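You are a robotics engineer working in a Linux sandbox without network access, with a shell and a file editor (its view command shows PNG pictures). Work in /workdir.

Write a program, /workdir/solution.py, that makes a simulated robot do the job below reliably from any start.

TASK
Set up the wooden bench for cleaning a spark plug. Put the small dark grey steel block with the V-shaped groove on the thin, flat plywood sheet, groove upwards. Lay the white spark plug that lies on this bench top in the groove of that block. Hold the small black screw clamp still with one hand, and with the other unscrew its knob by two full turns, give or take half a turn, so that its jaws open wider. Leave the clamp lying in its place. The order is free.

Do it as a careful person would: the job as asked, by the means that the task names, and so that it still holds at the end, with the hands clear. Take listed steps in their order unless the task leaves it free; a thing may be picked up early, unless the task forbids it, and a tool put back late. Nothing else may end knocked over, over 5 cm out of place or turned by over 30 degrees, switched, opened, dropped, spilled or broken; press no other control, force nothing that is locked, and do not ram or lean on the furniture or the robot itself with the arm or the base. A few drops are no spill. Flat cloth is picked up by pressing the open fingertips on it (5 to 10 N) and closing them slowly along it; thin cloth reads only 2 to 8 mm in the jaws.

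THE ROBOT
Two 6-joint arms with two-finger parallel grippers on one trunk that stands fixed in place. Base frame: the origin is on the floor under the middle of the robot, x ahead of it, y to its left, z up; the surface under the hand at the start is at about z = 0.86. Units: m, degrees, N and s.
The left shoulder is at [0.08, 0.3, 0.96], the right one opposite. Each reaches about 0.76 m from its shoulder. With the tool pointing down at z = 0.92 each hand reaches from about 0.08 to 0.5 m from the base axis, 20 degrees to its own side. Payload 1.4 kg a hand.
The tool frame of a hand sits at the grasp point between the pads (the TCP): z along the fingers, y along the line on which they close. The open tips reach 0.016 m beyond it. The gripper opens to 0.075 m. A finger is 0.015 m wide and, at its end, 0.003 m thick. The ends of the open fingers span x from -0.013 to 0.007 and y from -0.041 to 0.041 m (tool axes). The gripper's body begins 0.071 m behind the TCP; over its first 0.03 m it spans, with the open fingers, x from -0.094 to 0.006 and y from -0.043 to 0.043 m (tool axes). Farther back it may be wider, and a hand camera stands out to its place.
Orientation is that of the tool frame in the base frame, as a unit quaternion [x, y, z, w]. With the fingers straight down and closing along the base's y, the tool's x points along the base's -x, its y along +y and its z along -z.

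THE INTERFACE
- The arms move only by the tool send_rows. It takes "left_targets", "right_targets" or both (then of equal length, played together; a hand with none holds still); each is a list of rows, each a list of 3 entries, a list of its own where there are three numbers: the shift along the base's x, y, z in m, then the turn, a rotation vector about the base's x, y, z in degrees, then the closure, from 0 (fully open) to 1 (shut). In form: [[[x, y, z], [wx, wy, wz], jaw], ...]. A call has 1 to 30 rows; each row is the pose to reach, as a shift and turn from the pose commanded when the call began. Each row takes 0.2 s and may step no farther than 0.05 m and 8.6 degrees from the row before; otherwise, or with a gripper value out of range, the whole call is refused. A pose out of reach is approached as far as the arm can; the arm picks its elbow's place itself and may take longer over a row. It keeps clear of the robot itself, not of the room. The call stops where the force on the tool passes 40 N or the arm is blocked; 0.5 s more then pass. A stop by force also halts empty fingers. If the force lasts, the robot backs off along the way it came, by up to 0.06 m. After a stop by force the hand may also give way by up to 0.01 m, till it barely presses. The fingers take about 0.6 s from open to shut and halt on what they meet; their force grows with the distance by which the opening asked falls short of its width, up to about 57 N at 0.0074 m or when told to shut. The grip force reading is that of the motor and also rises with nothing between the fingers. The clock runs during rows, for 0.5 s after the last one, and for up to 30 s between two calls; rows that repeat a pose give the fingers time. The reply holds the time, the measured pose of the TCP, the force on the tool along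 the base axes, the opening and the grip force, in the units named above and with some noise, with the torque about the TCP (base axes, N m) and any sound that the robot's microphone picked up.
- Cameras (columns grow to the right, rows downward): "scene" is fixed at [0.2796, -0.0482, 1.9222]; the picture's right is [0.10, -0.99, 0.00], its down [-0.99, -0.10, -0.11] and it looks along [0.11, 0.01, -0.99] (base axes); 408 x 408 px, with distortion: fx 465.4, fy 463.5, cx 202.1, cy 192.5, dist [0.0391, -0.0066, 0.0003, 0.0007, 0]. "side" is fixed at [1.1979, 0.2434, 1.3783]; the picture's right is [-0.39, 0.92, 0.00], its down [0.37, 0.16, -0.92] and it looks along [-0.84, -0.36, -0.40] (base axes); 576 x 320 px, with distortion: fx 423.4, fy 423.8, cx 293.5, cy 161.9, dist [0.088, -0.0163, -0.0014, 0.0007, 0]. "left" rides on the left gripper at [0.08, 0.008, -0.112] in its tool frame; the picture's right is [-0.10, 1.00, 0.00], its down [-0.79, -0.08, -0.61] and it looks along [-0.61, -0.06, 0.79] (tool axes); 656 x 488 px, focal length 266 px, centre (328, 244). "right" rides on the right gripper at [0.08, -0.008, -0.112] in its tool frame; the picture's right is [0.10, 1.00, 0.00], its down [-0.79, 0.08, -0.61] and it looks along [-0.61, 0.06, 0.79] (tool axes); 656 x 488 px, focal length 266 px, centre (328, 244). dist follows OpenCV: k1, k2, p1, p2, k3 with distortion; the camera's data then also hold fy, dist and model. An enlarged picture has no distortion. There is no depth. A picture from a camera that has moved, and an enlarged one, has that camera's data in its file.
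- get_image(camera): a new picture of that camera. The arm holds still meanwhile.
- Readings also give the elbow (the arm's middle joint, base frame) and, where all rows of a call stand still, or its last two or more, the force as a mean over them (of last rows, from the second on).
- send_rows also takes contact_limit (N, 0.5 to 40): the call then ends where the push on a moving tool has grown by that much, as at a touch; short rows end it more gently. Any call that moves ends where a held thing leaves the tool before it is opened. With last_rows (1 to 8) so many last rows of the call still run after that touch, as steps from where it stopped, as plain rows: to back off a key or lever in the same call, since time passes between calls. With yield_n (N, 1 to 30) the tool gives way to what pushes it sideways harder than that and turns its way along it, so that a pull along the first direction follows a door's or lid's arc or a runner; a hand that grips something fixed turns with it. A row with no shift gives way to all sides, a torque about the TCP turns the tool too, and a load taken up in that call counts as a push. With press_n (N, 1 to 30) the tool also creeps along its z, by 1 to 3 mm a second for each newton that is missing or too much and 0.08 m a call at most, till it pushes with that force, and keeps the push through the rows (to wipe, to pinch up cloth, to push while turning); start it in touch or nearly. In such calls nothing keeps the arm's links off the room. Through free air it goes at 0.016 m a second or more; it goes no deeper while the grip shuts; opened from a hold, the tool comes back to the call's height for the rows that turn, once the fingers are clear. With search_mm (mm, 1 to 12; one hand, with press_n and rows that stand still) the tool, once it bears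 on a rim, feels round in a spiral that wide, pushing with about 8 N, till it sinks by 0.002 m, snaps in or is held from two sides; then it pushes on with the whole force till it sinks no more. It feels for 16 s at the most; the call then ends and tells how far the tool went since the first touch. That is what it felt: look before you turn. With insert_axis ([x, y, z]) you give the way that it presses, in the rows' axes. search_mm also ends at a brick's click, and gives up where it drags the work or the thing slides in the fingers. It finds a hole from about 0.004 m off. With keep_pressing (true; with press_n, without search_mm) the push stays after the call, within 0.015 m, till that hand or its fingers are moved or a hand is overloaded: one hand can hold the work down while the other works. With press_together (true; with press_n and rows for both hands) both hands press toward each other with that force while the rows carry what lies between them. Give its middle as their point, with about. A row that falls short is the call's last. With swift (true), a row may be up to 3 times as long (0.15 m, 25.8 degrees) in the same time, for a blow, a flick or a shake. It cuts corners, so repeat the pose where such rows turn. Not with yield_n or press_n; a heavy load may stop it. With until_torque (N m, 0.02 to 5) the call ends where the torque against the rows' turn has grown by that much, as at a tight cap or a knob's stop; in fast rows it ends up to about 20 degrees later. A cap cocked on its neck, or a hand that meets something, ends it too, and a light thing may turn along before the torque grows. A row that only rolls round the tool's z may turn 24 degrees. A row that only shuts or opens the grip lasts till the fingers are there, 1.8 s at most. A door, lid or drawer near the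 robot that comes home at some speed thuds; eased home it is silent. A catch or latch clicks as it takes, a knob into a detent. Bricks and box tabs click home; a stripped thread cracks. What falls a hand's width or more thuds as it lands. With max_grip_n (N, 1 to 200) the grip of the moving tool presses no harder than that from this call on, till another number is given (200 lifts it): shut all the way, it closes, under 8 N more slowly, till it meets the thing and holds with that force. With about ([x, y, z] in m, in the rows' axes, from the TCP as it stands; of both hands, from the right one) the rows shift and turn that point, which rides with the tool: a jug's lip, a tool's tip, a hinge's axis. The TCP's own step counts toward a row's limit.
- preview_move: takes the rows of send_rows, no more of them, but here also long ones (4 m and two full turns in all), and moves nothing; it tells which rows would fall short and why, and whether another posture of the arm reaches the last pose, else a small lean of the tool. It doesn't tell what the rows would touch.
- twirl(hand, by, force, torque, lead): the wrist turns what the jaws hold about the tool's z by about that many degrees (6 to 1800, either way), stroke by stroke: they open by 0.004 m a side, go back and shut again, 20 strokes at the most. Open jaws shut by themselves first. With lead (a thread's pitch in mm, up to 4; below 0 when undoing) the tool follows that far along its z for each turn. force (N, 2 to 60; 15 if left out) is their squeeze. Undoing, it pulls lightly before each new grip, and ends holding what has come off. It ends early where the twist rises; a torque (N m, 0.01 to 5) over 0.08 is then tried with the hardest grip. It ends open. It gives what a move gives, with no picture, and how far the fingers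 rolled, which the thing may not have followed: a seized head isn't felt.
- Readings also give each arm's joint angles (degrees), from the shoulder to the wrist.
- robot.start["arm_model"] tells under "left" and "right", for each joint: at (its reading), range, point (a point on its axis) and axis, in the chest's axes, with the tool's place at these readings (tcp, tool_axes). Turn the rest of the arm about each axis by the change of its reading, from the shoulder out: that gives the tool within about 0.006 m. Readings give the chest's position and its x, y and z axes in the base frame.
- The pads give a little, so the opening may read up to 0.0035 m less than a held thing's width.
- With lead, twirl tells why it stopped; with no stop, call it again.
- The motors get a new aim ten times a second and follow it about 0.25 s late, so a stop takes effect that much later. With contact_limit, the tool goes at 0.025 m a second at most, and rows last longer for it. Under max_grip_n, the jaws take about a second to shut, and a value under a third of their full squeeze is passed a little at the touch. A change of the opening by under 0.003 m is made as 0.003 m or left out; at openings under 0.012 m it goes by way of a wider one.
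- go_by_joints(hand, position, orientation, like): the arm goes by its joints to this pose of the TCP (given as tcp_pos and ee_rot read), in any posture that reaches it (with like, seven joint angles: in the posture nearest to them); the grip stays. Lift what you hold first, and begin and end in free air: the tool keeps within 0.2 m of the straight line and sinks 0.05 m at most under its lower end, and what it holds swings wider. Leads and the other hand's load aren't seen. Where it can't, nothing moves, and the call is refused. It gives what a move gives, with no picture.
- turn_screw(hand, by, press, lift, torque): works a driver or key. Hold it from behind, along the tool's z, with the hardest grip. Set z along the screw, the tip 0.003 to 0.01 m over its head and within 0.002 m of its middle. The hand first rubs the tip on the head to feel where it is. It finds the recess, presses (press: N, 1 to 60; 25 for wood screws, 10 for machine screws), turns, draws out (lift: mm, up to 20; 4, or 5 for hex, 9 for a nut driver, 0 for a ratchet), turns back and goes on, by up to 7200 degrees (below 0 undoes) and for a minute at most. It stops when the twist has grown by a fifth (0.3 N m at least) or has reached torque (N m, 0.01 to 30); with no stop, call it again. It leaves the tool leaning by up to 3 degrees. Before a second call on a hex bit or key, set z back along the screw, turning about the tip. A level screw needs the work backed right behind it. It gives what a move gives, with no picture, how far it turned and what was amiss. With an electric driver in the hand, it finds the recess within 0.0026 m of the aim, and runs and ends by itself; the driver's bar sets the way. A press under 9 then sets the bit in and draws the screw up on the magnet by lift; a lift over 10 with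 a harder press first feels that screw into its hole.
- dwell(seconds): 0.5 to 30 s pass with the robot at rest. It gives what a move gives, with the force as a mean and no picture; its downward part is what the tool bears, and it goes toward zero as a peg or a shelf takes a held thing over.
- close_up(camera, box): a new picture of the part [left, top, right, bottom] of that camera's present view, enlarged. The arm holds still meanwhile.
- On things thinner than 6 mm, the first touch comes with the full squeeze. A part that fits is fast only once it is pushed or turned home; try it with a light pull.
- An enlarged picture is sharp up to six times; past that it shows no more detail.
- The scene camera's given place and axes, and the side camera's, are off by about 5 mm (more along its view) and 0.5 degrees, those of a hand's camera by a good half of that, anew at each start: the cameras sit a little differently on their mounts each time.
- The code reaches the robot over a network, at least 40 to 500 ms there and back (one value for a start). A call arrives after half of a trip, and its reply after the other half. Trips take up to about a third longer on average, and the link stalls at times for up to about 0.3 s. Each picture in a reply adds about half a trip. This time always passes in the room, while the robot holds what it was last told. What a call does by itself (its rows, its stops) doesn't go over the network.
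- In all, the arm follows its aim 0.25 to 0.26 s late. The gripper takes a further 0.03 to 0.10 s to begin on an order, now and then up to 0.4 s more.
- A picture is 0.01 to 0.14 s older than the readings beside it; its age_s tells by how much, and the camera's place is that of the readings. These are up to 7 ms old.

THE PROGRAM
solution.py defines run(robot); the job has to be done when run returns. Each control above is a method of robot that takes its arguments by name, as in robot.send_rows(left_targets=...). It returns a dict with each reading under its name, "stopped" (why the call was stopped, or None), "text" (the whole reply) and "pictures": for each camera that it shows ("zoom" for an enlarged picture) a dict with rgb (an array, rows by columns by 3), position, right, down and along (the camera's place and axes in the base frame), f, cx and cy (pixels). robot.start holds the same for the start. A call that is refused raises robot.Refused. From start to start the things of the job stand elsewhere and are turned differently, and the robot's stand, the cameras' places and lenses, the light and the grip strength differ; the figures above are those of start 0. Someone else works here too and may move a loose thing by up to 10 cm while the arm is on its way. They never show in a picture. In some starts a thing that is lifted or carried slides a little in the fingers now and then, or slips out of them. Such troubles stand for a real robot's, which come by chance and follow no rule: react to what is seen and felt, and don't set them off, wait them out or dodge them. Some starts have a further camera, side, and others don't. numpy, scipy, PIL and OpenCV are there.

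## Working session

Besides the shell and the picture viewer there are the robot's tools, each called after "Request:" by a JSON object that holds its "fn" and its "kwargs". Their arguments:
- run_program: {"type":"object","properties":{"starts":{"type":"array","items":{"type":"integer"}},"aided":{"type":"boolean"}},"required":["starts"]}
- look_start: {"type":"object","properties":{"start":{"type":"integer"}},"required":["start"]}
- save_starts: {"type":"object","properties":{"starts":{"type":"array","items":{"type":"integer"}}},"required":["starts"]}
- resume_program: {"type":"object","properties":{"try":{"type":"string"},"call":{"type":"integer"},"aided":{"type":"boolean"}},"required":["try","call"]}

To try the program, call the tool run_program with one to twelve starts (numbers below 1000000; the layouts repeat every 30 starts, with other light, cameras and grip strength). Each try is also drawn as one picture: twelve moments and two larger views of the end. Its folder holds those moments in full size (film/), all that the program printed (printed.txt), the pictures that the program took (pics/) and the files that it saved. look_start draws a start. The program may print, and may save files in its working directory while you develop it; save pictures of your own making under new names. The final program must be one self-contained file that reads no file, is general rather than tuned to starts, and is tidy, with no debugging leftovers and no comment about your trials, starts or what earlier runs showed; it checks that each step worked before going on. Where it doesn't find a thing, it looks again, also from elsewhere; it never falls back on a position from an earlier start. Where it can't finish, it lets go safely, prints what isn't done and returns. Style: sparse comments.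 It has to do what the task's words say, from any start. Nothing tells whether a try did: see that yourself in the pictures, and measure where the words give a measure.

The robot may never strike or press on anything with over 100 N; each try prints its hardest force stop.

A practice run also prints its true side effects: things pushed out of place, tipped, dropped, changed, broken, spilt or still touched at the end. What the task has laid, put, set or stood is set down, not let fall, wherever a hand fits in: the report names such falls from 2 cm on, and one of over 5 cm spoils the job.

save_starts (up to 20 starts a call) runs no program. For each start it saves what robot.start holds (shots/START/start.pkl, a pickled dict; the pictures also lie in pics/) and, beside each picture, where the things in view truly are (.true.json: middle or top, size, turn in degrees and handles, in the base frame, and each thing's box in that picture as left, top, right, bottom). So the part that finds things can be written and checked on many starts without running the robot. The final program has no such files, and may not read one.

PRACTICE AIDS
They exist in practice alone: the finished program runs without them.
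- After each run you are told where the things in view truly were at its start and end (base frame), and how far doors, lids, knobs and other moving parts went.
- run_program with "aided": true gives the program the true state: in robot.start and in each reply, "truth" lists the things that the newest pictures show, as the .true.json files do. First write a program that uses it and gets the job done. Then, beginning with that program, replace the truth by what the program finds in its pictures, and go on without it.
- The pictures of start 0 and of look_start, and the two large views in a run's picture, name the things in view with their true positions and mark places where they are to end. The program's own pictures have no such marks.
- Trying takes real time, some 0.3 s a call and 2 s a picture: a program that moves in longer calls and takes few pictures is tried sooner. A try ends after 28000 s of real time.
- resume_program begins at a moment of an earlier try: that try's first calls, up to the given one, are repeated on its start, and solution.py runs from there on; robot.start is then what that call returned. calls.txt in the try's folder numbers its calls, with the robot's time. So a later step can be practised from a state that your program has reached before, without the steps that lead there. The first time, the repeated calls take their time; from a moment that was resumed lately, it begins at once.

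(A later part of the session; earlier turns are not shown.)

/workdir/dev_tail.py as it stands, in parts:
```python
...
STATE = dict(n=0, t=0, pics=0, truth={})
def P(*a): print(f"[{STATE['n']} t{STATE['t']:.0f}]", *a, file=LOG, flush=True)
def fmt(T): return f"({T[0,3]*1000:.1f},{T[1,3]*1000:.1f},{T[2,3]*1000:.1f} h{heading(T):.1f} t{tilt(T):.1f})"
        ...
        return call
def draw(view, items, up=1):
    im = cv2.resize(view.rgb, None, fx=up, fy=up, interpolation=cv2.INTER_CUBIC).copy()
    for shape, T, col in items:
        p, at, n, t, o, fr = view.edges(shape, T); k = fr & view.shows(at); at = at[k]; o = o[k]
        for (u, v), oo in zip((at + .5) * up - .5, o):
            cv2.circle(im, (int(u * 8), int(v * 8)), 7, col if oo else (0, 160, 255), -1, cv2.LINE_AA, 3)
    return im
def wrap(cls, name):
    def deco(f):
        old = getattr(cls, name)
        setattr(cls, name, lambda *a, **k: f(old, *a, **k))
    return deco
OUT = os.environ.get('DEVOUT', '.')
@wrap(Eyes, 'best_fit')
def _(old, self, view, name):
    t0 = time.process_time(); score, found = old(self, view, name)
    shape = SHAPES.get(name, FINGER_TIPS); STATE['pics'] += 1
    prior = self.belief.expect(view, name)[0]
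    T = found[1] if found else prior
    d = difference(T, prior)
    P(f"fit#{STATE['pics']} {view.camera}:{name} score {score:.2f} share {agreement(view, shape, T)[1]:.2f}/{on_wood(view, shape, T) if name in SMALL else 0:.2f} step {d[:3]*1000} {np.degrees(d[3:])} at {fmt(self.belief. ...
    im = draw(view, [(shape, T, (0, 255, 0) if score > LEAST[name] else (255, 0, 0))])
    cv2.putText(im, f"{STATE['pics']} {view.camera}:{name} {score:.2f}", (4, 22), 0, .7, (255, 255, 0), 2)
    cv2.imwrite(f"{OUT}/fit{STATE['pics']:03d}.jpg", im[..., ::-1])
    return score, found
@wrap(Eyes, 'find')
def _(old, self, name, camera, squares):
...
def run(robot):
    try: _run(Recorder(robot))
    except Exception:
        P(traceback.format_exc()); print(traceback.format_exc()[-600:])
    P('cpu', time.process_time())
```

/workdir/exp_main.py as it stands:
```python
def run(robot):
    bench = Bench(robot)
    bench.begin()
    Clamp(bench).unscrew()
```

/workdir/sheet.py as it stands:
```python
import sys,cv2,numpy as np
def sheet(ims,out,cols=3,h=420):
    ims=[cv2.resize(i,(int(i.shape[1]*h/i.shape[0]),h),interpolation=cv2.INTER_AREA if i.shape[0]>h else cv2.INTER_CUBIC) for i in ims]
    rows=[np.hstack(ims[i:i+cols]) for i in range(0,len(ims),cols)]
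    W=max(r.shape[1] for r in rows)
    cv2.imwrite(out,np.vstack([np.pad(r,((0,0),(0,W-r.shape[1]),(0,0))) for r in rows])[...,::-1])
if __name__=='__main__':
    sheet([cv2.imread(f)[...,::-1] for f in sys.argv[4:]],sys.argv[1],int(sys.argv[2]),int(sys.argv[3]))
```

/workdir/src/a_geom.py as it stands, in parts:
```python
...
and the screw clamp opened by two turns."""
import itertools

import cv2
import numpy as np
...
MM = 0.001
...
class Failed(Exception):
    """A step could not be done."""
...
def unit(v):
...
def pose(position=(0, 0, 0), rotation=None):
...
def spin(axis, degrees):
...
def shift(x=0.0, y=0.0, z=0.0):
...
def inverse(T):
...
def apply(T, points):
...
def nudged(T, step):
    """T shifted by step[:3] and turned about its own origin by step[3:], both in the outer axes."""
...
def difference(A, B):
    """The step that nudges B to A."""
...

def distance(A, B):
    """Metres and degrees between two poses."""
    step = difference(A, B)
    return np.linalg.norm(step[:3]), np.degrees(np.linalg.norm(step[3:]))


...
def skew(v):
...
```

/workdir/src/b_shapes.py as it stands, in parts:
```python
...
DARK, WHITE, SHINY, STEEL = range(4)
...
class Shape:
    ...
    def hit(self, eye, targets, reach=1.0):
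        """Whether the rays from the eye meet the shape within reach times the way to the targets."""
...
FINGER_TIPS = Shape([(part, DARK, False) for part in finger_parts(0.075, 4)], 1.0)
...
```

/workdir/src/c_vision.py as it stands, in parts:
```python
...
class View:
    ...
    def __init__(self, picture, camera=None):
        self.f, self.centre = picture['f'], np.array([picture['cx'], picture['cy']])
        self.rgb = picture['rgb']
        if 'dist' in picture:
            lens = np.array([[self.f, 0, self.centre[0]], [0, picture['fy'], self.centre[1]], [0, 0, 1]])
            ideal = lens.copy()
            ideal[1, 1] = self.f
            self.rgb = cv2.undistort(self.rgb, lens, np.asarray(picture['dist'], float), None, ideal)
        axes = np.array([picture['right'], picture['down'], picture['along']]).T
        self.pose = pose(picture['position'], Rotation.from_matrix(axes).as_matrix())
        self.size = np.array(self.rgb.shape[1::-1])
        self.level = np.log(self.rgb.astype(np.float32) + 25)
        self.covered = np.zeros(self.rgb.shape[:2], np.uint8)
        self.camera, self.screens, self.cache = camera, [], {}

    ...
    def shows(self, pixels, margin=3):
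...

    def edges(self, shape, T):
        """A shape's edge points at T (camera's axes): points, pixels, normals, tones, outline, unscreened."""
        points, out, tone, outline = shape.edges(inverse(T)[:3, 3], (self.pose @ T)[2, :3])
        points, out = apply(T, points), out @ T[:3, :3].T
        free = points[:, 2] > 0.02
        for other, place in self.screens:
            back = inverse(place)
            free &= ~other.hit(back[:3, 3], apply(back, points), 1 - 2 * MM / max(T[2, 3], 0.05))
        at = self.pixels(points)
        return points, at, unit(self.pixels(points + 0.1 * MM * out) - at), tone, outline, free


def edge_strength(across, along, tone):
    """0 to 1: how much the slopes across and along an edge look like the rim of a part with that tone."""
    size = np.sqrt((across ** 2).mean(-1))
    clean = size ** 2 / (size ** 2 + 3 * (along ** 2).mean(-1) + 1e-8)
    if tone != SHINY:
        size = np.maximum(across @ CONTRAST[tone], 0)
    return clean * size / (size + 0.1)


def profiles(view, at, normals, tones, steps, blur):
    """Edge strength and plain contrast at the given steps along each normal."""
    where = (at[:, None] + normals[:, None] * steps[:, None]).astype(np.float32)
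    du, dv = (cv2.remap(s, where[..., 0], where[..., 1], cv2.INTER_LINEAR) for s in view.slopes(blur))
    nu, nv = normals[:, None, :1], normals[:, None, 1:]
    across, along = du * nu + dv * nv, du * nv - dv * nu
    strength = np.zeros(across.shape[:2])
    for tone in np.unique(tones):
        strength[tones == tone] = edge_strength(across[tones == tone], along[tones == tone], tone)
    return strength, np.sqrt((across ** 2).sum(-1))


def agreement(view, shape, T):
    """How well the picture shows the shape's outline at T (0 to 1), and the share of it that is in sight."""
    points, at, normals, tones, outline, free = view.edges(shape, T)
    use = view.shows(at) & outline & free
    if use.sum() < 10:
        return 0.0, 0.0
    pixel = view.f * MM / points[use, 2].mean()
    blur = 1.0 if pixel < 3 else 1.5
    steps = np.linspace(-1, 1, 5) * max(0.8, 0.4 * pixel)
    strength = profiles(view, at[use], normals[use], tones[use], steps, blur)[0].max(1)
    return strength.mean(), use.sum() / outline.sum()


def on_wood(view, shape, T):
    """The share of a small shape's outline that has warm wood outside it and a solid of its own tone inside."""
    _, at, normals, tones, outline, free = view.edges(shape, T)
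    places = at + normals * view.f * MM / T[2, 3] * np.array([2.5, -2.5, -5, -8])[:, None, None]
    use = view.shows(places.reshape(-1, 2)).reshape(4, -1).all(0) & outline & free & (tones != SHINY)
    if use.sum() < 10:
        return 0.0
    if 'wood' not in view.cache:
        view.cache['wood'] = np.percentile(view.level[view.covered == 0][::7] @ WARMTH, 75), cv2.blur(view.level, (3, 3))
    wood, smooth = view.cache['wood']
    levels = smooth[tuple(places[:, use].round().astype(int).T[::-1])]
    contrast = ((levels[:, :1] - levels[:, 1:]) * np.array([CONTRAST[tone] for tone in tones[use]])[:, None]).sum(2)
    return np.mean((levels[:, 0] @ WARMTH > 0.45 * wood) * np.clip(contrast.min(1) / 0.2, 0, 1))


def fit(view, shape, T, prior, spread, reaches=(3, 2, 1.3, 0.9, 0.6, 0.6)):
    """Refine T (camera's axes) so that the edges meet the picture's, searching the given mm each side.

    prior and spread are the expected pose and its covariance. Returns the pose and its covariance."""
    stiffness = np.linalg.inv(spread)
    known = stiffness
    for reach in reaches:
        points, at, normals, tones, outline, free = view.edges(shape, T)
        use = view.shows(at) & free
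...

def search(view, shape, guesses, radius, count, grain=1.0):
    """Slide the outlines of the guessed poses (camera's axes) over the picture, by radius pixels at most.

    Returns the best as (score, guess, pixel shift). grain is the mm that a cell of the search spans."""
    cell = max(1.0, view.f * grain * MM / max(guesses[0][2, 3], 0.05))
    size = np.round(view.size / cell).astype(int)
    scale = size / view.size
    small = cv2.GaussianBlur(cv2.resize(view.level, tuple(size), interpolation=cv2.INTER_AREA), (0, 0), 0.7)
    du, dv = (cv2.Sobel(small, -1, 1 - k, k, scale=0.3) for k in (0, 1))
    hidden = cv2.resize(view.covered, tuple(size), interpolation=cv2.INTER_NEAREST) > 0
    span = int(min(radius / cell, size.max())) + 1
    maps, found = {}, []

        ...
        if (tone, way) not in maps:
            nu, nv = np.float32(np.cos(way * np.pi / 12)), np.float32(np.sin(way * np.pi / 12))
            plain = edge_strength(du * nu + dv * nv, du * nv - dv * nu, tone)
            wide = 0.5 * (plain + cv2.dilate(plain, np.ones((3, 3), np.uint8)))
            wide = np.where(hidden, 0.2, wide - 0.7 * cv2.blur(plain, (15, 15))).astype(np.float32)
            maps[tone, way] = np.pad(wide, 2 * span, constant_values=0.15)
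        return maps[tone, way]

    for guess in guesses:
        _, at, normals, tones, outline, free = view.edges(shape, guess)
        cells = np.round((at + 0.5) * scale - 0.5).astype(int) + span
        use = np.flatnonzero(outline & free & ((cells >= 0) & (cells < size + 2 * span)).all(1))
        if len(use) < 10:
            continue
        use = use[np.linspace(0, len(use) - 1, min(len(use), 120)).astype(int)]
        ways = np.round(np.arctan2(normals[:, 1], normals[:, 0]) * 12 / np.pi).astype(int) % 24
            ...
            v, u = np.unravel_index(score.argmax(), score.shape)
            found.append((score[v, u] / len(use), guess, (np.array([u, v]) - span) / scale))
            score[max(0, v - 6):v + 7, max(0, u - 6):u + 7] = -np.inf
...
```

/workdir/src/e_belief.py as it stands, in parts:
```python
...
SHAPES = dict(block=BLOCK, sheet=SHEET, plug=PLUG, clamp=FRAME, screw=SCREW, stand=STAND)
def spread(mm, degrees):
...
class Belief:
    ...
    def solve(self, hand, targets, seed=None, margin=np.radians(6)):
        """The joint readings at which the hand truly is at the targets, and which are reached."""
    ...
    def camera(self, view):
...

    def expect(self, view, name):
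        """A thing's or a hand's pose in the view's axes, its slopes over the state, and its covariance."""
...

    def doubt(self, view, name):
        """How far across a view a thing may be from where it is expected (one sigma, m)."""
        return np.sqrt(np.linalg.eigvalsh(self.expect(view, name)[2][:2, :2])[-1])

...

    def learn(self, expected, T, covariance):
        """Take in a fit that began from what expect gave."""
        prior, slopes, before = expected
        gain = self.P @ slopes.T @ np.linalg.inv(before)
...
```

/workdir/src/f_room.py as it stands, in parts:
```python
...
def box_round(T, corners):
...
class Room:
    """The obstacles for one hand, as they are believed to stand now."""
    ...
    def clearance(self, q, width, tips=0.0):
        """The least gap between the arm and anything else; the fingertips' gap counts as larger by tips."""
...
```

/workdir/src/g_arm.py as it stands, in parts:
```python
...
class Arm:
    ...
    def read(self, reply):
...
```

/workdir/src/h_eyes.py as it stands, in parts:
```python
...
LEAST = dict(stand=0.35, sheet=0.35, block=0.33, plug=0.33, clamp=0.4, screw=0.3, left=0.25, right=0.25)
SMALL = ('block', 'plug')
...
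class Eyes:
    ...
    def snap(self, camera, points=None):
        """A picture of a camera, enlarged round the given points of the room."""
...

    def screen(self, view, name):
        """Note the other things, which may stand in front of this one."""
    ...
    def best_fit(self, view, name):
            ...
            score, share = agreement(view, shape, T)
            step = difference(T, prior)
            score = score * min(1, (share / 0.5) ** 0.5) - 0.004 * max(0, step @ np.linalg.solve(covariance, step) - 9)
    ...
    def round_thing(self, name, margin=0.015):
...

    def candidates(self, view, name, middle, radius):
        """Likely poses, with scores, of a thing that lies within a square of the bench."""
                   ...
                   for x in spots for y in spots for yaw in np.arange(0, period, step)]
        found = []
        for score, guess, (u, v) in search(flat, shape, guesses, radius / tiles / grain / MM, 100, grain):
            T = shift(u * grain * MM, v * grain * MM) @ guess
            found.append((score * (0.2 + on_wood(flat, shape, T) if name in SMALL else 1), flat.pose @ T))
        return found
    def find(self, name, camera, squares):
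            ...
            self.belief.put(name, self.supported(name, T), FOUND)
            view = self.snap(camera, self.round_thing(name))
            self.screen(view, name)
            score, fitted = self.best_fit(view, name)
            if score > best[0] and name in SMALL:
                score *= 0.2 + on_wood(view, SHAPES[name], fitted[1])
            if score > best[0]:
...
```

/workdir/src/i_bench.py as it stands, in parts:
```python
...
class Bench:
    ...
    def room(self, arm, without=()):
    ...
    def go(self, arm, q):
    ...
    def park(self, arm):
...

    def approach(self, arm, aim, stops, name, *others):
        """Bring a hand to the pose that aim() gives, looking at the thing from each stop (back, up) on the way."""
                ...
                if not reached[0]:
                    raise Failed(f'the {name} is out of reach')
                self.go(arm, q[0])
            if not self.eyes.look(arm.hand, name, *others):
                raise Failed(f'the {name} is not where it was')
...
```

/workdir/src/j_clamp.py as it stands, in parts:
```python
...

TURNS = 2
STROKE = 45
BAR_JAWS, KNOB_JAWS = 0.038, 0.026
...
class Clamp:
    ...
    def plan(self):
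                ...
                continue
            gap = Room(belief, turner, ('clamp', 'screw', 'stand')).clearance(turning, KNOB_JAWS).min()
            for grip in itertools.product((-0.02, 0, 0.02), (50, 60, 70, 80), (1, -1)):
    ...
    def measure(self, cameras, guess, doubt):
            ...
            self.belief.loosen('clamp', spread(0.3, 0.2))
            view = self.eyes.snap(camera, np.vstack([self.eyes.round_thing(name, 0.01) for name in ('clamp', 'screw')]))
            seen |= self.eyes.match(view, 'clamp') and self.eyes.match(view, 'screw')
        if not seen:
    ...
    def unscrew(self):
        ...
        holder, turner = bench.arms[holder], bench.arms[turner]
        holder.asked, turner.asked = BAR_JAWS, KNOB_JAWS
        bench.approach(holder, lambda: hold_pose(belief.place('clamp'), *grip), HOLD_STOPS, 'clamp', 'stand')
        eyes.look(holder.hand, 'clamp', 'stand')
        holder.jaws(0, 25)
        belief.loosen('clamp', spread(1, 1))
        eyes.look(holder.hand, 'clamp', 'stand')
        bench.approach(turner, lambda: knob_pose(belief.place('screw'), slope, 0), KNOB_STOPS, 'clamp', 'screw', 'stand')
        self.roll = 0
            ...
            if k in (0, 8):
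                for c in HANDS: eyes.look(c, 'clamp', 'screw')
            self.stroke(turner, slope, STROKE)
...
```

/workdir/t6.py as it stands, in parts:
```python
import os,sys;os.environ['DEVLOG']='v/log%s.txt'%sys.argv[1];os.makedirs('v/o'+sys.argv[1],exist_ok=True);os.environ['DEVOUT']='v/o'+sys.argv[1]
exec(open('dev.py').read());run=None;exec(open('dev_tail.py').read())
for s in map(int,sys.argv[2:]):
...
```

```bash
cd /workdir; d=$(ls -d runs/*_start9 | tail -1); grep -v cand $d/log.txt | sed 's/  */ /g' | cut -c1-210 | tail -n +13 | head -60
```

```text
[20 t11] fit#8 scene:clamp score 0.79 share 1.00/0.00 step [-0.02 0.02 -0.15] [-0.04 -0. -0. ] at (601.4,42.7,944.2 h-0.2 t0.1) 0.0s
[20 t11] fit#9 scene:screw score 0.70 share 1.00/0.00 step [-0.01 0.09 -0.87] [ 0.07 0.06 -0.05] at (601.4,42.6,944.9 h-0.1 t0.1) 0.1s
[21 t11] fit#10 side:clamp score 0.74 share 0.82/0.00 step [ 3.43 4.64 -4.79] [-0.15 0.12 0.1 ] at (600.9,48.9,941.4 h-0.3 t0.1) 0.3s
[21 t11] fit#11 side:screw score 0.67 share 0.92/0.00 step [-0.11 0.15 0.51] [0.07 0.07 0.05] at (601.4,43.9,943.8 h-0.3 t0.1) 0.0s
[21 t11] plan right (-0.02, 70, -1) left 30 begun -0.0002688364481666301
[24 t31] fit#12 right:clamp score 0.56 share 0.80/0.00 step [3.29 5.06 3.64] [-1.82 0.14 0.41] at (595.9,46.0,940.2 h1.5 t0.6) 0.3s
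[24 t31] fit#13 right:stand score 0.67 share 0.63/0.00 step [-1.13 0.02 0.29] [ 0.09 -0.19 0.01] at (602.6,57.0,861.1 h-0.2 t0.2) 0.4s
[26 t35] fit#14 right:clamp score 0.59 share 1.00/0.00 step [ 2.97 -0.6 0.22] [-0.17 0.32 0.28] at (602.6,43.8,940.6 h-0.0 t0.6) 0.2s
[26 t35] fit#15 right:stand score 0.16 share 0.63/0.00 step [ 0. -0.01 -0.21] [ 0.03 0. -0. ] at (602.6,55.9,860.3 h-0.3 t0.0) 0.0s
[31 t42] settle right 4 calls, before [-1.11 0.28 -2.42] left [-0.78 0.2 1.28] [-0.02 -0.28 0.24] sag [ 0.27 -0.35 -0.13 -0.4 -0.37 0.02]
[32 t42] fit#16 right:clamp score 0.64 share 1.00/0.00 step [-3.88 -1.06 0.72] [-0.01 0.29 -0.04] at (602.1,44.4,947.4 h-0.2 t0.5) 0.2s
[32 t42] fit#17 right:stand score 0.65 share 0.56/0.00 step [-0.05 0.02 -0.07] [ 0.04 -0.04 0.01] at (602.4,56.6,860.4 h-0.3 t0.0) 0.2s
[33 t46] jaws right 0 (25,) -> 17.8 grip 21.2 F [-1.3, -2.6, -0.2] tool (576.6,0.3,943.2 h-20.6 t89.5)
[34 t46] fit#18 right:clamp score 0.70 share 0.62/0.00 step [-0.43 0.27 0.28] [ 0.12 -0.53 -0.21] at (601.2,43.9,943.7 h-0.3 t0.5) 0.2s
[34 t46] fit#19 right:stand score 0.65 share 0.60/0.00 step [0.03 0.21 0.11] [-0.05 -0.05 -0. ] at (602.2,56.6,860.3 h-0.2 t0.0) 0.0s
[36 t52] fit#20 left:clamp score 0.68 share 0.49/0.00 step [ 7.39 -24.23 38.62] [ 1.09 -0.32 3.87] at (643.1,51.1,925.3 h0.0 t4.4) 0.4s
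[36 t52] fit#21 left:screw score 0.41 share 0.90/0.00 step [ 0.32 0.61 -2.09] [-0.03 -0.19 0.29] at (604.7,43.2,944.1 h-0.4 t0.9) 0.6s
[36 t52] fit#22 left:stand score 0.39 share 0.70/0.00 step [ 0.45 0.19 -0.77] [ 0.03 -0.44 0.07] at (606.5,55.7,860.5 h-0.7 t0.1) 0.4s
[38 t56] fit#23 left:clamp score 0.38 share 0.78/0.00 step [1.34 8.48 0.4 ] [-0.17 0.05 -0.46] at (605.4,43.0,952.3 h-0.4 t0.3) 0.2s
[38 t56] fit#24 left:screw score 0.28 share 1.00/0.00 step [ 2.29 5.49 -0.87] [ 0.14 -0.14 0.45] at (604.8,44.3,949.2 h-0.5 t0.9) 0.1s
[38 t56] fit#25 left:stand score 0.02 share 0.39/0.00 step [-0. -0.04 0.05] [ 0. -0. -0.01] at (607.3,55.3,860.3 h-0.5 t0.0) 0.1s
[38 t56] Traceback (most recent call last):
 File "solution.py", line 1237, in run
 try: _run(Recorder(robot))
 ~~~~^^^^^^^^^^^^^^^^^
 File "solution.py", line 1161, in run
 Clamp(bench).unscrew()
 ~~~~~~~~~~~~~~~~~~~~^^
 File "solution.py", line 1141, in unscrew
 bench.approach(turner, lambda: knob_pose(belief.place('screw'), slope, 0), KNOB_STOPS, 'clamp', 'screw', 'stand')
 ~~~~~~~~~~~~~~^^^^^^^^^^^^^^^^^^^^^^^^^^^^^^^^^^^^^^^^^^^^^^^^^^^^^^^^^^^^^^^^^^^^^^^^^^^^^^^^^^^^^^^^^^^^^^^^^^^
 File "solution.py", line 1047, in approach
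 raise Failed(f'the {name} is not where it was')
<run_path>.Failed: the clamp is not where it was

[38 t56] cpu 12.190556986
```

```bash
cd /workdir; d=runs/010_start9; python sheet.py v/a.png 3 440 $d/fit0{12,14,16,18,20,23}.jpg
```

```text
(no output)
```

View /workdir/v/a.png

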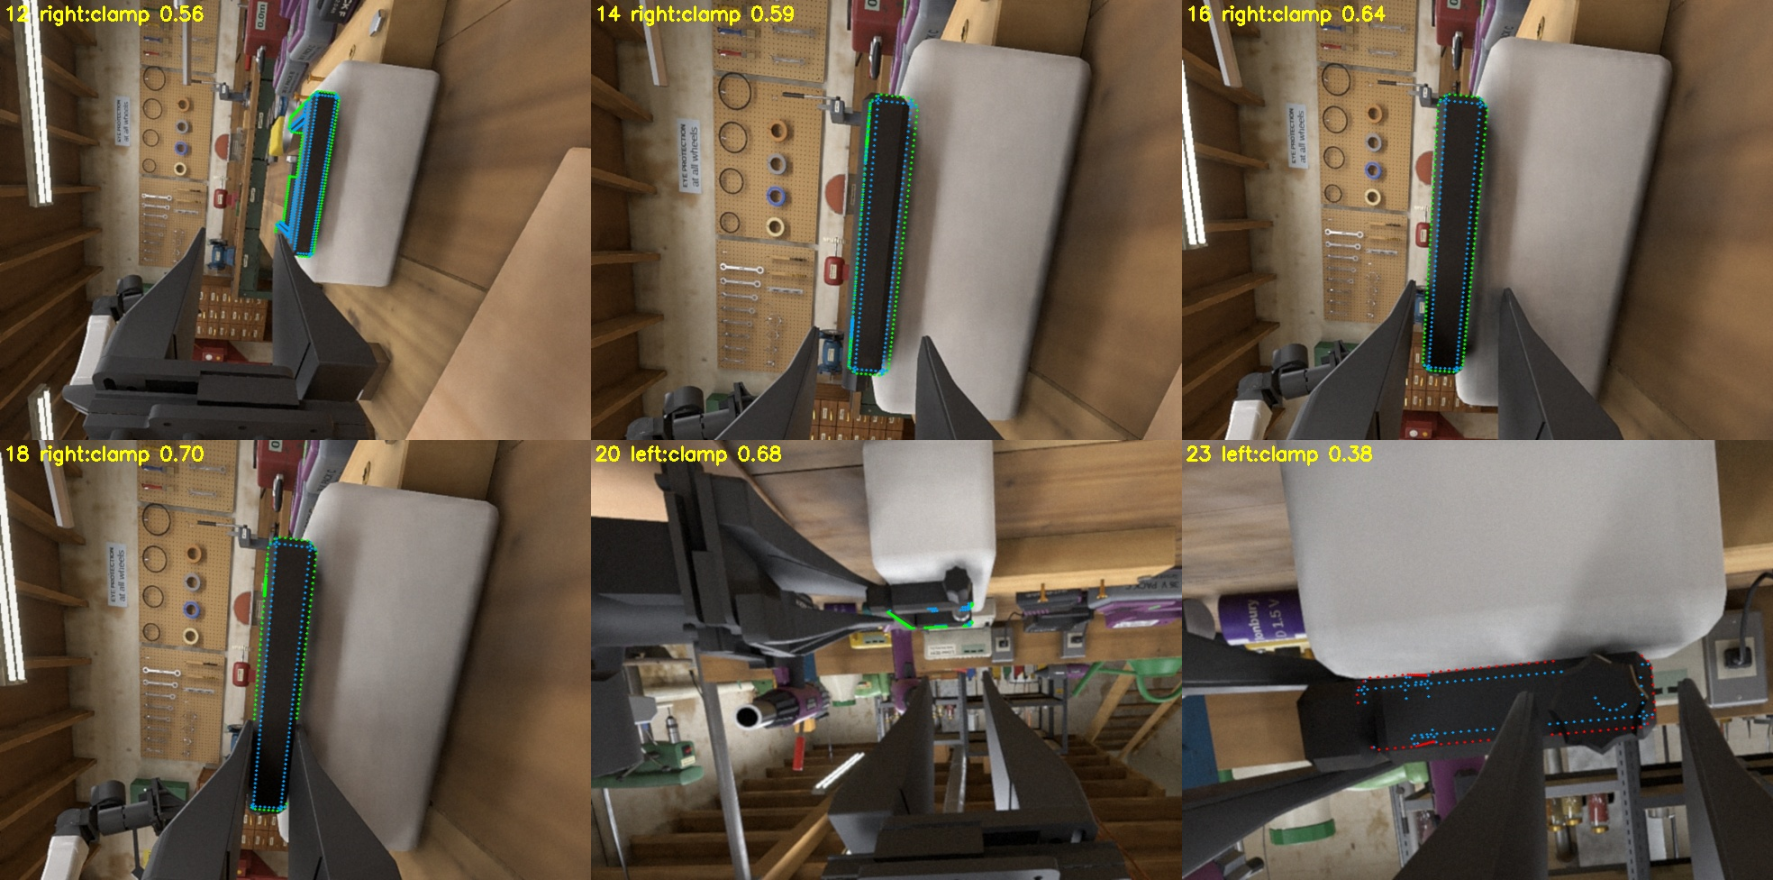

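```bash
cd /workdir; python - <<'EOF'
s=open('src/c_vision.py').read()
s=s.replace("self.camera, self.screens, self.cache = camera, [], {}","self.camera, self.cache = camera, {}")
a=s.index("    def edges(self");b=s.index("def edge_strength")
s=s[:a]+'''    def edges(self, shape, T, screens=()):
        """The edges of a shape at T (camera's axes), behind screens that are (shape, pose) too."""
        points, out, tones, outline = shape.edges(inverse(T)[:3, 3], (self.pose @ T)[2, :3])
        points, out = apply(T, points), out @ T[:3, :3].T
        free = points[:, 2] > 0.02
        for other, place in screens:
            back = inverse(place)
            free &= ~other.hit(back[:3, 3], apply(back, points), 1 - 1.5 * MM / max(T[2, 3], 0.05))
        at = self.pixels(points)
        return Edges(points, at, unit(self.pixels(points + 0.1 * MM * out) - at), tones, outline, free)


class Edges(NamedTuple):
    points: np.ndarray
    pixels: np.ndarray
    normals: np.ndarray
    tones: np.ndarray
    outline: np.ndarray
    free: np.ndarray

    def only(self, keep):
        return Edges(*(values[keep] for values in self))


class Group:
    """Shapes that are fitted together, and fixed screens (shape, pose) that may hide them."""

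    def __init__(self, view, shapes, screens=()):
        self.view, self.shapes, self.screens = view, shapes, list(screens)

    def edges(self, poses):
        placed = list(zip(self.shapes, poses))
        return [self.view.edges(*one, placed[:k] + placed[k + 1:] + self.screens) for k, one in enumerate(placed)]

    def outline(self, poses):
        edges = Edges(*map(np.concatenate, zip(*self.edges(poses))))
        return edges.only(edges.outline & edges.free)

    def agreement(self, poses):
        """For each shape: how well the picture shows its outline (0 to 1), and the share of it that is in sight."""
        results = []
        for whole in self.edges(poses):
            edges = whole.only(self.view.shows(whole.pixels) & whole.outline & whole.free)
            if len(edges.points) < 10:
                results.append((0.0, 0.0))
                continue
            pixel = self.view.f * MM / edges.points[:, 2].mean()
            steps = np.linspace(-1, 1, 5) * max(0.8, 0.4 * pixel)
            strength = profiles(self.view, edges, steps, 1.0 if pixel < 3 else 1.5)[0].max(1)
            results.append((strength.mean(), len(edges.points) / whole.outline.sum()))
        return np.array(results).T

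    def fit(self, poses, priors, covariance, reaches):
        """Refine the poses so that the edges meet the picture's, searching the given mm to each side.

        priors and covariance tell what is expected. Returns the poses and their covariance."""
        stiffness = known = np.linalg.inv(covariance)
        for reach in reaches:
            clues = [(slice(6 * k, 6 * k + 6), Clues(self.view, shape, T, edges, reach))
                     for k, (shape, T, edges) in enumerate(zip(self.shapes, poses, self.edges(poses)))
                     if (self.view.shows(edges.pixels) & edges.free).sum() >= 10]
            step, drawn = np.zeros(len(known)), stiffness @ differences(priors, poses)
            for soft in (0.8, 0.6, 0.45):
                known, pull = stiffness.copy(), drawn.copy()
                for slot, clue in clues:
                    weight, aim = clue.weigh(step[slot], soft)
                    known[slot, slot] += clue.rate.T @ (weight[:, None] * clue.rate)
                    pull[slot] += clue.rate.T @ (weight * aim)
                step = np.linalg.solve(known, pull)
            poses = all_nudged(poses, step)
        return poses, np.linalg.inv(known)


'''+s[b:]
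s=s.replace("def profiles(view, at, normals, tones, steps, blur):","def profiles(view, edges, steps, blur):").replace('''    where = (at[:, None] + normals''','''    normals, tones = edges.normals, edges.tones
    where = (edges.pixels[:, None] + normals''')
a=s.index("def agreement(view");b=s.index("def on_wood")
s=s[:a]+'''class Clues:
    """Where the picture has edges near those of a shape at T, and how these move with the pose."""

    def __init__(self, view, shape, T, edges, reach):
        edges = edges.only(view.shows(edges.pixels) & edges.free)
        points, normals = edges.points, edges.normals
        pixel = view.f * MM / points[:, 2].mean()
        self.width = width = max(reach * pixel, 1.2)
        steps = np.linspace(-1.6, 1.6, 25) * width
        strength, contrast = profiles(view, edges, steps, 1.0 if width < 6 else 1.5 if width < 12 else 2.5)
        before, here, after = contrast[:, :-2], contrast[:, 1:-1], contrast[:, 2:]
        self.merit = strength[:, 1:-1] * ((here >= before) & (here > after))
        self.places = steps[1:-1] + (steps[1] - steps[0]) * np.clip(
            0.5 * (before - after) / np.minimum(before - 2 * here + after, -1e-9), -0.5, 0.5)
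        lever = np.c_[normals, -(normals * points[:, :2]).sum(1) / points[:, 2]] * view.f / points[:, 2:]
        self.rate = np.c_[lever, np.cross(points - T[:3, 3], lever)]
        error = max(0.12 * width, shape.error * pixel, 0.4)
        self.trust = np.where(edges.outline, 1, 0.4) * min(0.3, 25 / len(points)) / error ** 2

    def weigh(self, step, soft):
        """Weights and aims (pixels along the normals) once the pose has made that step."""
        votes = self.merit ** 2 * np.exp(-0.5 * ((self.places - (self.rate @ step)[:, None]) / (soft * self.width)) ** 2)
        total = votes.sum(1)
        return self.trust * total / (total + 0.1), (votes * self.places).sum(1) / (total + 1e-9)


'''+s[b:]
s=s.replace('''def on_wood(view, shape, T):''','''def on_wood(view, edges):''').replace('''    _, at, normals, tones, outline, free = view.edges(shape, T)
    places = at + normals * view.f * MM / T[2, 3] * np.array([2.5, -2.5, -5, -8])[:, None, None]
    use = view.shows(places.reshape(-1, 2)).reshape(4, -1).all(0) & outline & free & (tones != SHINY)''','''    depths, tones = np.array([2.5, -2.5, -5, -8])[:, None, None] * MM, edges.tones
    places = edges.pixels + edges.normals * view.f * depths / edges.points[:, 2:]
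    use = view.shows(places.reshape(-1, 2)).reshape(4, -1).all(0) & (tones != SHINY)''')
a=s.index("def fit(view");b=s.index("def search")
s=s[:a]+s[b:]
s=s.replace('''def search(view, shape, guesses, radius, count, grain=1.0):
    """Slide the outlines of the guessed poses (camera's axes) over the picture, by radius pixels at most.

    Returns the best as (score, guess, pixel shift). grain is the mm that a cell of the search spans."""
    cell = max(1.0, view.f * grain * MM / max(guesses[0][2, 3], 0.05))''','''def search(view, outlines, radius, count, cell=1.0):
    """Slide the outlines over the picture by radius pixels at most, in steps of cell pixels.

    Returns the best as (score, the outline's number, pixel shift)."""''')
s=s.replace('''    for guess in guesses:
        _, at, normals, tones, outline, free = view.edges(shape, guess)
''','''    for number, (_, at, normals, tones, _, _) in enumerate(outlines):
''').replace("np.flatnonzero(outline & free & ((cells >= 0) & (cells < size + 2 * span)).all(1))","np.flatnonzero(((cells >= 0) & (cells < size + 2 * span)).all(1))").replace("len(use), guess, (","len(use), number, (").replace("min(len(use), 120)","min(len(use), 150)")
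open('src/c_vision.py','w').write(s)

s=open('src/a_geom.py').read()
s=s.replace("import itertools\n","import itertools\nfrom typing import NamedTuple\n").replace('''def distance(A''','''def all_nudged(poses, steps):
    return [nudged(T, step) for T, step in zip(poses, steps.reshape(-1, 6))]


def differences(these, those):
    return np.concatenate([difference(A, B) for A, B in zip(these, those)])


def distance(A''')
open('src/a_geom.py','w').write(s)

s=open('src/e_belief.py').read()
a=s.index("    def expect");b=s.index("    def doubt")
s=s[:a]+'''    def expect(self, view, names):
        """The poses of things or hands in the view's axes, their slopes over the state, and their covariance."""
        def seen():
            back = inverse(self.camera(view))
            return [back @ self.place(name) for name in names]

        poses, slopes, links = seen(), np.zeros((6 * len(names), len(self.x))), {view.camera, *names}
        for _ in range(2):
            links |= {self.parents.get(link) for link in links}
        for key, slot in self.slots.items():
            for k in range(slot.start, slot.stop) if (key if isinstance(key, str) else key[0]) in links else ():
                self.x[k] += 1e-5
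                slopes[:, k] = differences(seen(), poses) / 1e-5
                self.x[k] -= 1e-5
        return poses, slopes, slopes @ self.P @ slopes.T + np.diag(np.tile(spread(0.12, 0.08), len(names)) ** 2)

'''+s[b:]
s=s.replace("self.expect(view, name)[2]","self.expect(view, [name])[2]").replace("def learn(self, expected, T, covariance)","def learn(self, expected, poses, covariance)").replace("prior, slopes, before = expected","priors, slopes, before = expected").replace("difference(T, prior)","differences(poses, priors)")
open('src/e_belief.py','w').write(s)

s=open('src/h_eyes.py').read()
a=s.index("    def screen(");b=s.index("    def candidates")
s=s[:a]+'''    def group(self, view, names):
        back = inverse(self.belief.camera(view))
        return Group(view, [SHAPES.get(name, FINGER_TIPS) for name in names],
                     [(shape, back @ self.belief.place(other)) for other, shape in SHAPES.items()
                      if other not in names and other in self.belief and other != 'sheet' and names[0] in SHAPES])

    def best_fit(self, view, names):
        """Seek things (or a hand's tips) that keep together. Returns the score and what belief.learn takes."""
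        group = self.group(view, names)
        expected = priors, _, covariance = self.belief.expect(view, names)
        middle = apply(priors[0], group.shapes[0].corners.mean(0))
        if middle[2] < 0.04:
            return 0.0, None
        pixel = view.f * MM / middle[2]
        lever = np.zeros((2, len(covariance)))
        lever[:, :6] = np.c_[np.eye(2), -middle[:2] / middle[2]] @ np.c_[np.eye(3), -skew(middle - priors[0][:3, 3])]
        sideways = lever @ covariance @ lever.T
        gain = covariance @ lever.T @ np.linalg.inv(sideways)
        radius, starts = 3.5 * np.sqrt(np.linalg.eigvalsh(sideways)[-1]) / MM, [priors]
        draws = np.random.default_rng(0).multivariate_normal(np.zeros(len(covariance)), covariance, 50) * 1.3
        guesses = [priors] + [all_nudged(priors, draw) for draw in draws - draws @ (gain @ lever).T]
        corners = np.array([view.pixels(apply(guess[0], group.shapes[0].corners)) for guess in guesses])
        blur = np.linalg.norm(corners[1:] - corners[0], axis=2).mean() / pixel
        if radius > 3 or blur > 1:
            hits = search(view, map(group.outline, guesses[:1 + int(8 * blur)]), radius * pixel, 4,
                          max(1, np.clip(blur / 2, 0.7, 2) * pixel))
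            starts += [all_nudged(guesses[number], gain @ pixels * MM / pixel) for _, number, pixels in hits]
        best = 0.0, None
        for poses in starts:
            poses, known = group.fit(poses, priors, covariance, (5, 3) * int(blur > 2.5) + (2, 1.3, 0.9, 0.6, 0.6))
            scores, shares = group.agreement(poses)
            step = differences(poses, priors)
            score = (scores @ shares / (shares.sum() + 1e-9) * min(1, shares.mean() / 0.5) ** 0.5
                     - 0.004 * max(0, step @ np.linalg.solve(covariance, step) - 3 * len(names)))
            if score > best[0]:
                best = score, (expected, poses, known)
        return best

    def match(self, view, *names):
        """Take in where the view shows the things, if it does."""
        score, found = self.best_fit(view, names)
        if score > LEAST[names[0]]:
            self.belief.learn(*found)
        return score > LEAST[names[0]]

    def calibrate(self, hand):
        """Find from the open fingertips how the camera sits on the hand."""
        tips = apply(self.arms[hand].tool, FINGER_TIPS.corners)
        view = self.snap(hand, np.vstack([tips + 0.01, tips - 0.01]))
        view.covered[:] = 0
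        self.match(view, hand)

    def round_things(self, names, margin=0.015):
        boxes = [box_round(self.belief.place(name), SHAPES[name].corners) for name in names]
        return np.vstack([apply(T, (half + margin) * list(itertools.product((-1, 1), repeat=3))) for T, half in boxes])

    def look(self, camera, *names):
        """A close look at things that keep together; tells whether they were seen."""
        margin = 0.008 + 3 * self.belief.doubt(self.whole[camera], names[0])
        return self.match(self.snap(camera, self.round_things(names, margin)), *names)

'''+s[b:]
s=s.replace('''        found = []
        for score, guess, (u, v) in search(flat, shape, guesses, radius / tiles / grain / MM, 100, grain):
            T = shift(u * grain * MM, v * grain * MM) @ guess
            found.append((score * (0.2 + on_wood(flat, shape, T) if name in SMALL else 1), flat.pose @ T))''','''        found, group = [], Group(flat, [shape])
        for score, number, pixels in search(flat, (group.outline([T]) for T in guesses), radius / tiles / grain / MM, 100):
            T = shift(*pixels * grain * MM) @ guesses[number]
            found.append((score * (0.2 + on_wood(flat, group.outline([T])) if name in SMALL else 1), flat.pose @ T))''')
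s=s.replace('''self.round_thing(name))
            self.screen(view, name)
            score, fitted = self.best_fit(view, name)''','''self.round_things([name]))
            score, fitted = self.best_fit(view, [name])''').replace("on_wood(view, SHAPES[name], fitted[1])","on_wood(view, self.group(view, [name]).outline(fitted[1]))")
open('src/h_eyes.py','w').write(s)

s=open('dev_tail.py').read()
a=s.index("def draw(");b=s.index("def wrap(")
s=s[:a]+'''def draw(group, poses, col):
    im = group.view.rgb.copy(); im[group.view.covered > 0] = im[group.view.covered > 0] * .8 + [0, 0, 50]
    for e in group.edges(poses):
        e = e.only(e.free & group.view.shows(e.pixels))
        for (u, v), oo in zip(e.pixels, e.outline):
            cv2.circle(im, (int(u * 8), int(v * 8)), 7, col if oo else (0, 160, 255), -1, cv2.LINE_AA, 3)
    return im
'''+s[b:]
a=s.index("@wrap(Eyes, 'best_fit')");b=s.index("@wrap(Eyes, 'find')")
s=s[:a]+'''@wrap(Eyes, 'best_fit')
def _(old, self, view, names):
    t0 = time.process_time(); score, found = old(self, view, names)
    STATE['pics'] += 1; g = self.group(view, names)
    priors = self.belief.expect(view, names)[0]
    poses = found[1] if found else priors
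    d = difference(poses[0], priors[0]); sc, sh = g.agreement(poses)
    P(f"fit#{STATE['pics']} {view.camera}:{'+'.join(names)} score {score:.2f} {sc} {sh} step {(d[:3]*1000).round(1)} {np.degrees(d[3:]).round(1)} at {fmt(self.belief.camera(view) @ poses[0])} {time.process_time()-t0:.1f}s")
    im = draw(g, poses, (0, 255, 0) if score > LEAST[names[0]] else (255, 0, 0))
    cv2.putText(im, f"{STATE['pics']} {view.camera}:{names[0]} {score:.2f}", (4, 22), 0, .7, (255, 255, 0), 2)
    cv2.imwrite(f"{OUT}/fit{STATE['pics']:03d}.jpg", im[..., ::-1])
    return score, found
'''+s[b:]
s=s.replace("print(traceback.format_exc()[-600:])","print(traceback.format_exc().splitlines()[-1])")
open('dev_tail.py','w').write(s)

s=open('src/i_bench.py').read()
s=s.replace('''    def approach(self, arm, aim, stops, name, *others):''','''    def viewpoint(self, arm, point, gap=0.12, turned=0):
        """Go where the hand's camera has a point in clear view from above."""
        away = point - arm.chain.points[0]
        yaw = np.degrees(np.arctan2(away[1], away[0])) + turned
        poses = [shift(*point) @ spin('z', yaw + swing) @ spin('y', 180 - lean) @ shift(-0.02, 0, -gap)
                 for swing in (0, 15, -15) for lean in (30, 40, 20, 50, 10, 60, 0)]
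        q, reached = self.belief.solve(arm.hand, poses)
        reached &= self.room(arm).clearance(q, max(arm.width, arm.asked)) > 0.035
        if not reached.any():
            raise Failed(f'the {arm.hand} hand finds no place to look from')
        self.go(arm, q[reached.argmax()])

    def approach(self, arm, aim, stops, *names):''').replace("if not self.eyes.look(arm.hand, name, *others):","if not self.eyes.look(arm.hand, *names):").replace("the {name} is out","the {names[0]} is out").replace("the {name} is not where","the {names[0]} is not where")
open('src/i_bench.py','w').write(s)
s=open('src/j_clamp.py').read()
s=s.replace("TURNS = 2","CLAMP = 'clamp', 'screw', 'stand'\nTURNS = 2")
s=s.replace('''            view = self.eyes.snap(camera, np.vstack([self.eyes.round_thing(name, 0.01) for name in ('clamp', 'screw')]))
            seen |= self.eyes.match(view, 'clamp') and self.eyes.match(view, 'screw')''','''            seen |= self.eyes.look(camera, 'clamp', 'screw')''')
s=s.replace("'clamp', 'stand')","*CLAMP)").replace("KNOB_STOPS, 'clamp', 'screw', 'stand')","KNOB_STOPS, *CLAMP)").replace("eyes.look(c, 'clamp', 'screw')","eyes.look(c, *CLAMP)").replace("Room(belief, turner, ('clamp', 'screw', 'stand'))","Room(belief, turner, CLAMP)")
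s=s.replace('''        holder.asked, turner.asked = BAR_JAWS, KNOB_JAWS
''','''        holder.asked, turner.asked = BAR_JAWS, KNOB_JAWS
        for arm in (turner, holder):
            bench.viewpoint(arm, belief.place('clamp')[:3, 3])
            eyes.look(arm.hand, *CLAMP)
            if arm is turner:
                bench.park(arm)
''')
open('src/j_clamp.py','w').write(s)
EOF
(python t6.py a 0 1 2 & python t6.py b 6 12 ; wait) | sort -s -n -k1,1 | sed 's/  */ /g' | awk 'NR%2==0'; ./build.sh exp_main.py
```

```text
0 clamp:[-6.35 1.76 0.02] -0.2 stand:[-5.81 0.92 0.14] -0.3 sheet:[-7.13 0.67 -0.1 ] -0.3 block:[-6.24 1.56 -0.01] 0.1 plug:[-5.37 1.39 -0.03] -0.7
1 clamp:[-7.57 1.32 0.02] -0.0 stand:[-7.66 0.53 0. ] 0.0 sheet:[-7.98 -0.35 0.08] -0.6 block:[-8.2 1.54 0.08] -0.9 plug:[-8.28 0.98 -0.2 ] 0.1
2 clamp:[-7.41 -0.71 0.08] -0.4 stand:[-8.19 -2.28 0.07] -0.4 sheet:[-9.5 -1.84 -0.09] -0.8 block:[-7.95 -0.17 -0.02] 0.5 plug:[-6.64 -0.38 -0.05] -0.3
6 clamp:[-6.92 0.95 0.06] 0.1 stand:[-7.05 0.23 0.05] 0.2 sheet:[-6.56 -0.15 -0.22] 0.4 block:[-7.54 0.2 0.35] 0.4 plug:[-8.3 0.34 -0.28] 0.3
12 clamp:[-2.33 -5.06 0.17] -0.0 stand:[-2.72 -4.4 0.05] 0.2 sheet:[-2.37 -7.21 0.08] -0.2 block:[-2.91 -5.45 -0.07] 0.4 plug:[-3.2 -4.79 -0.2 ] -0.4
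```

Request:
{"fn": "run_program", "kwargs": {"starts": [9], "aided": true}}

```text
start 9: the program ran to its end; ended at 339 s after 173 calls; force stops 0; side effects: none; picture: runs/011_start9/film.png
truly, at the start (base frame, m): vee block middle [0.445, 0.017, 0.873], turned 76.0 degrees; plywood backing board middle [0.492, -0.195, 0.863], turned -100.0 degrees; spark plug middle [0.439, 0.168, 0.869], turned 176.0 degrees; small screw clamp middle [0.599, 0.045, 0.944], turned 180.0 degrees; small screw clamp knob middle [0.528, 0.072, 0.944], turned to 0.0 degrees (shut -2880.0, open 3360.0); drivers drawer middle [0.585, -0.46, 0.728], slid to 0.0 (shut 0.0, open 0.35); small screw clamp screw middle [0.585, 0.072, 0.944], slid to -0.0 (shut -0.024, open 0.028); salt block middle [0.6, 0.059, 0.897], turned -90.0 degrees; left batten screw middle [0.715, 0.24, 0.904], slid to 0.0 (shut 0.0, open 0.02); steel parts dish middle [0.715, 0.42, 0.876], turned -90.0 degrees; middle batten screw middle [0.715, 0.17, 0.904], slid to 0.0 (shut 0.0, open 0.02); bits drawer middle [0.585, 0.05, 0.728], slid to 0.0 (shut 0.0, open 0.35); pack H release button middle [0.732, -0.187, 0.881], slid to -0.0 (shut 0.0, open 0.003); trimmer spares drawer middle [0.585, 0.56, 0.728], slid to 0.0 (shut 0.0, open 0.35); spliced cable piece middle [0.75, -0.38, 0.864], turned -87.0 degrees; right batten screw middle [0.715, 0.1, 0.884], slid to 0.02 (shut 0.0, open 0.02)
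truly, at the end (base frame, m): vee block middle [0.445, 0.017, 0.873], turned 76.0 degrees; plywood backing board middle [0.492, -0.195, 0.863], turned -100.0 degrees; spark plug middle [0.439, 0.168, 0.869], turned 176.0 degrees; small screw clamp middle [0.599, 0.046, 0.944], turned 180.0 degrees; small screw clamp knob middle [0.522, 0.073, 0.944], turned to -695.2 degrees (shut -2880.0, open 3360.0)
truly, parts that move: small screw clamp knob turns from -2880 (shut) to 3360 (open) degrees: 0 at the start, -695.2 to 0.1 on the way, -695.2 at the end; drivers drawer slides from 0 (shut) to 350 (open) mm: 0 at the start, 0 to 0 on the way, 0 at the end; small screw clamp screw slides from -24 (shut) to 28 (open) mm: -0 at the start, -5.8 to -0 on the way, -5.8 at the end; left batten screw slides from 0 (shut) to 20 (open) mm: 0 at the start, 0 to 0 on the way, 0 at the end; middle batten screw slides from 0 (shut) to 20 (open) mm: 0 at the start, 0 to 0 on the way, 0 at the end; bits drawer slides from 0 (shut) to 350 (open) mm: 0 at the start, 0 to 0 on the way, 0 at the end; pack H release button slides from 0 (shut) to 3 (open) mm: -0 at the start, -0 to -0 on the way, -0 at the end; trimmer spares drawer slides from 0 (shut) to 350 (open) mm: 0 at the start, 0 to 0 on the way, 0 at the end
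```

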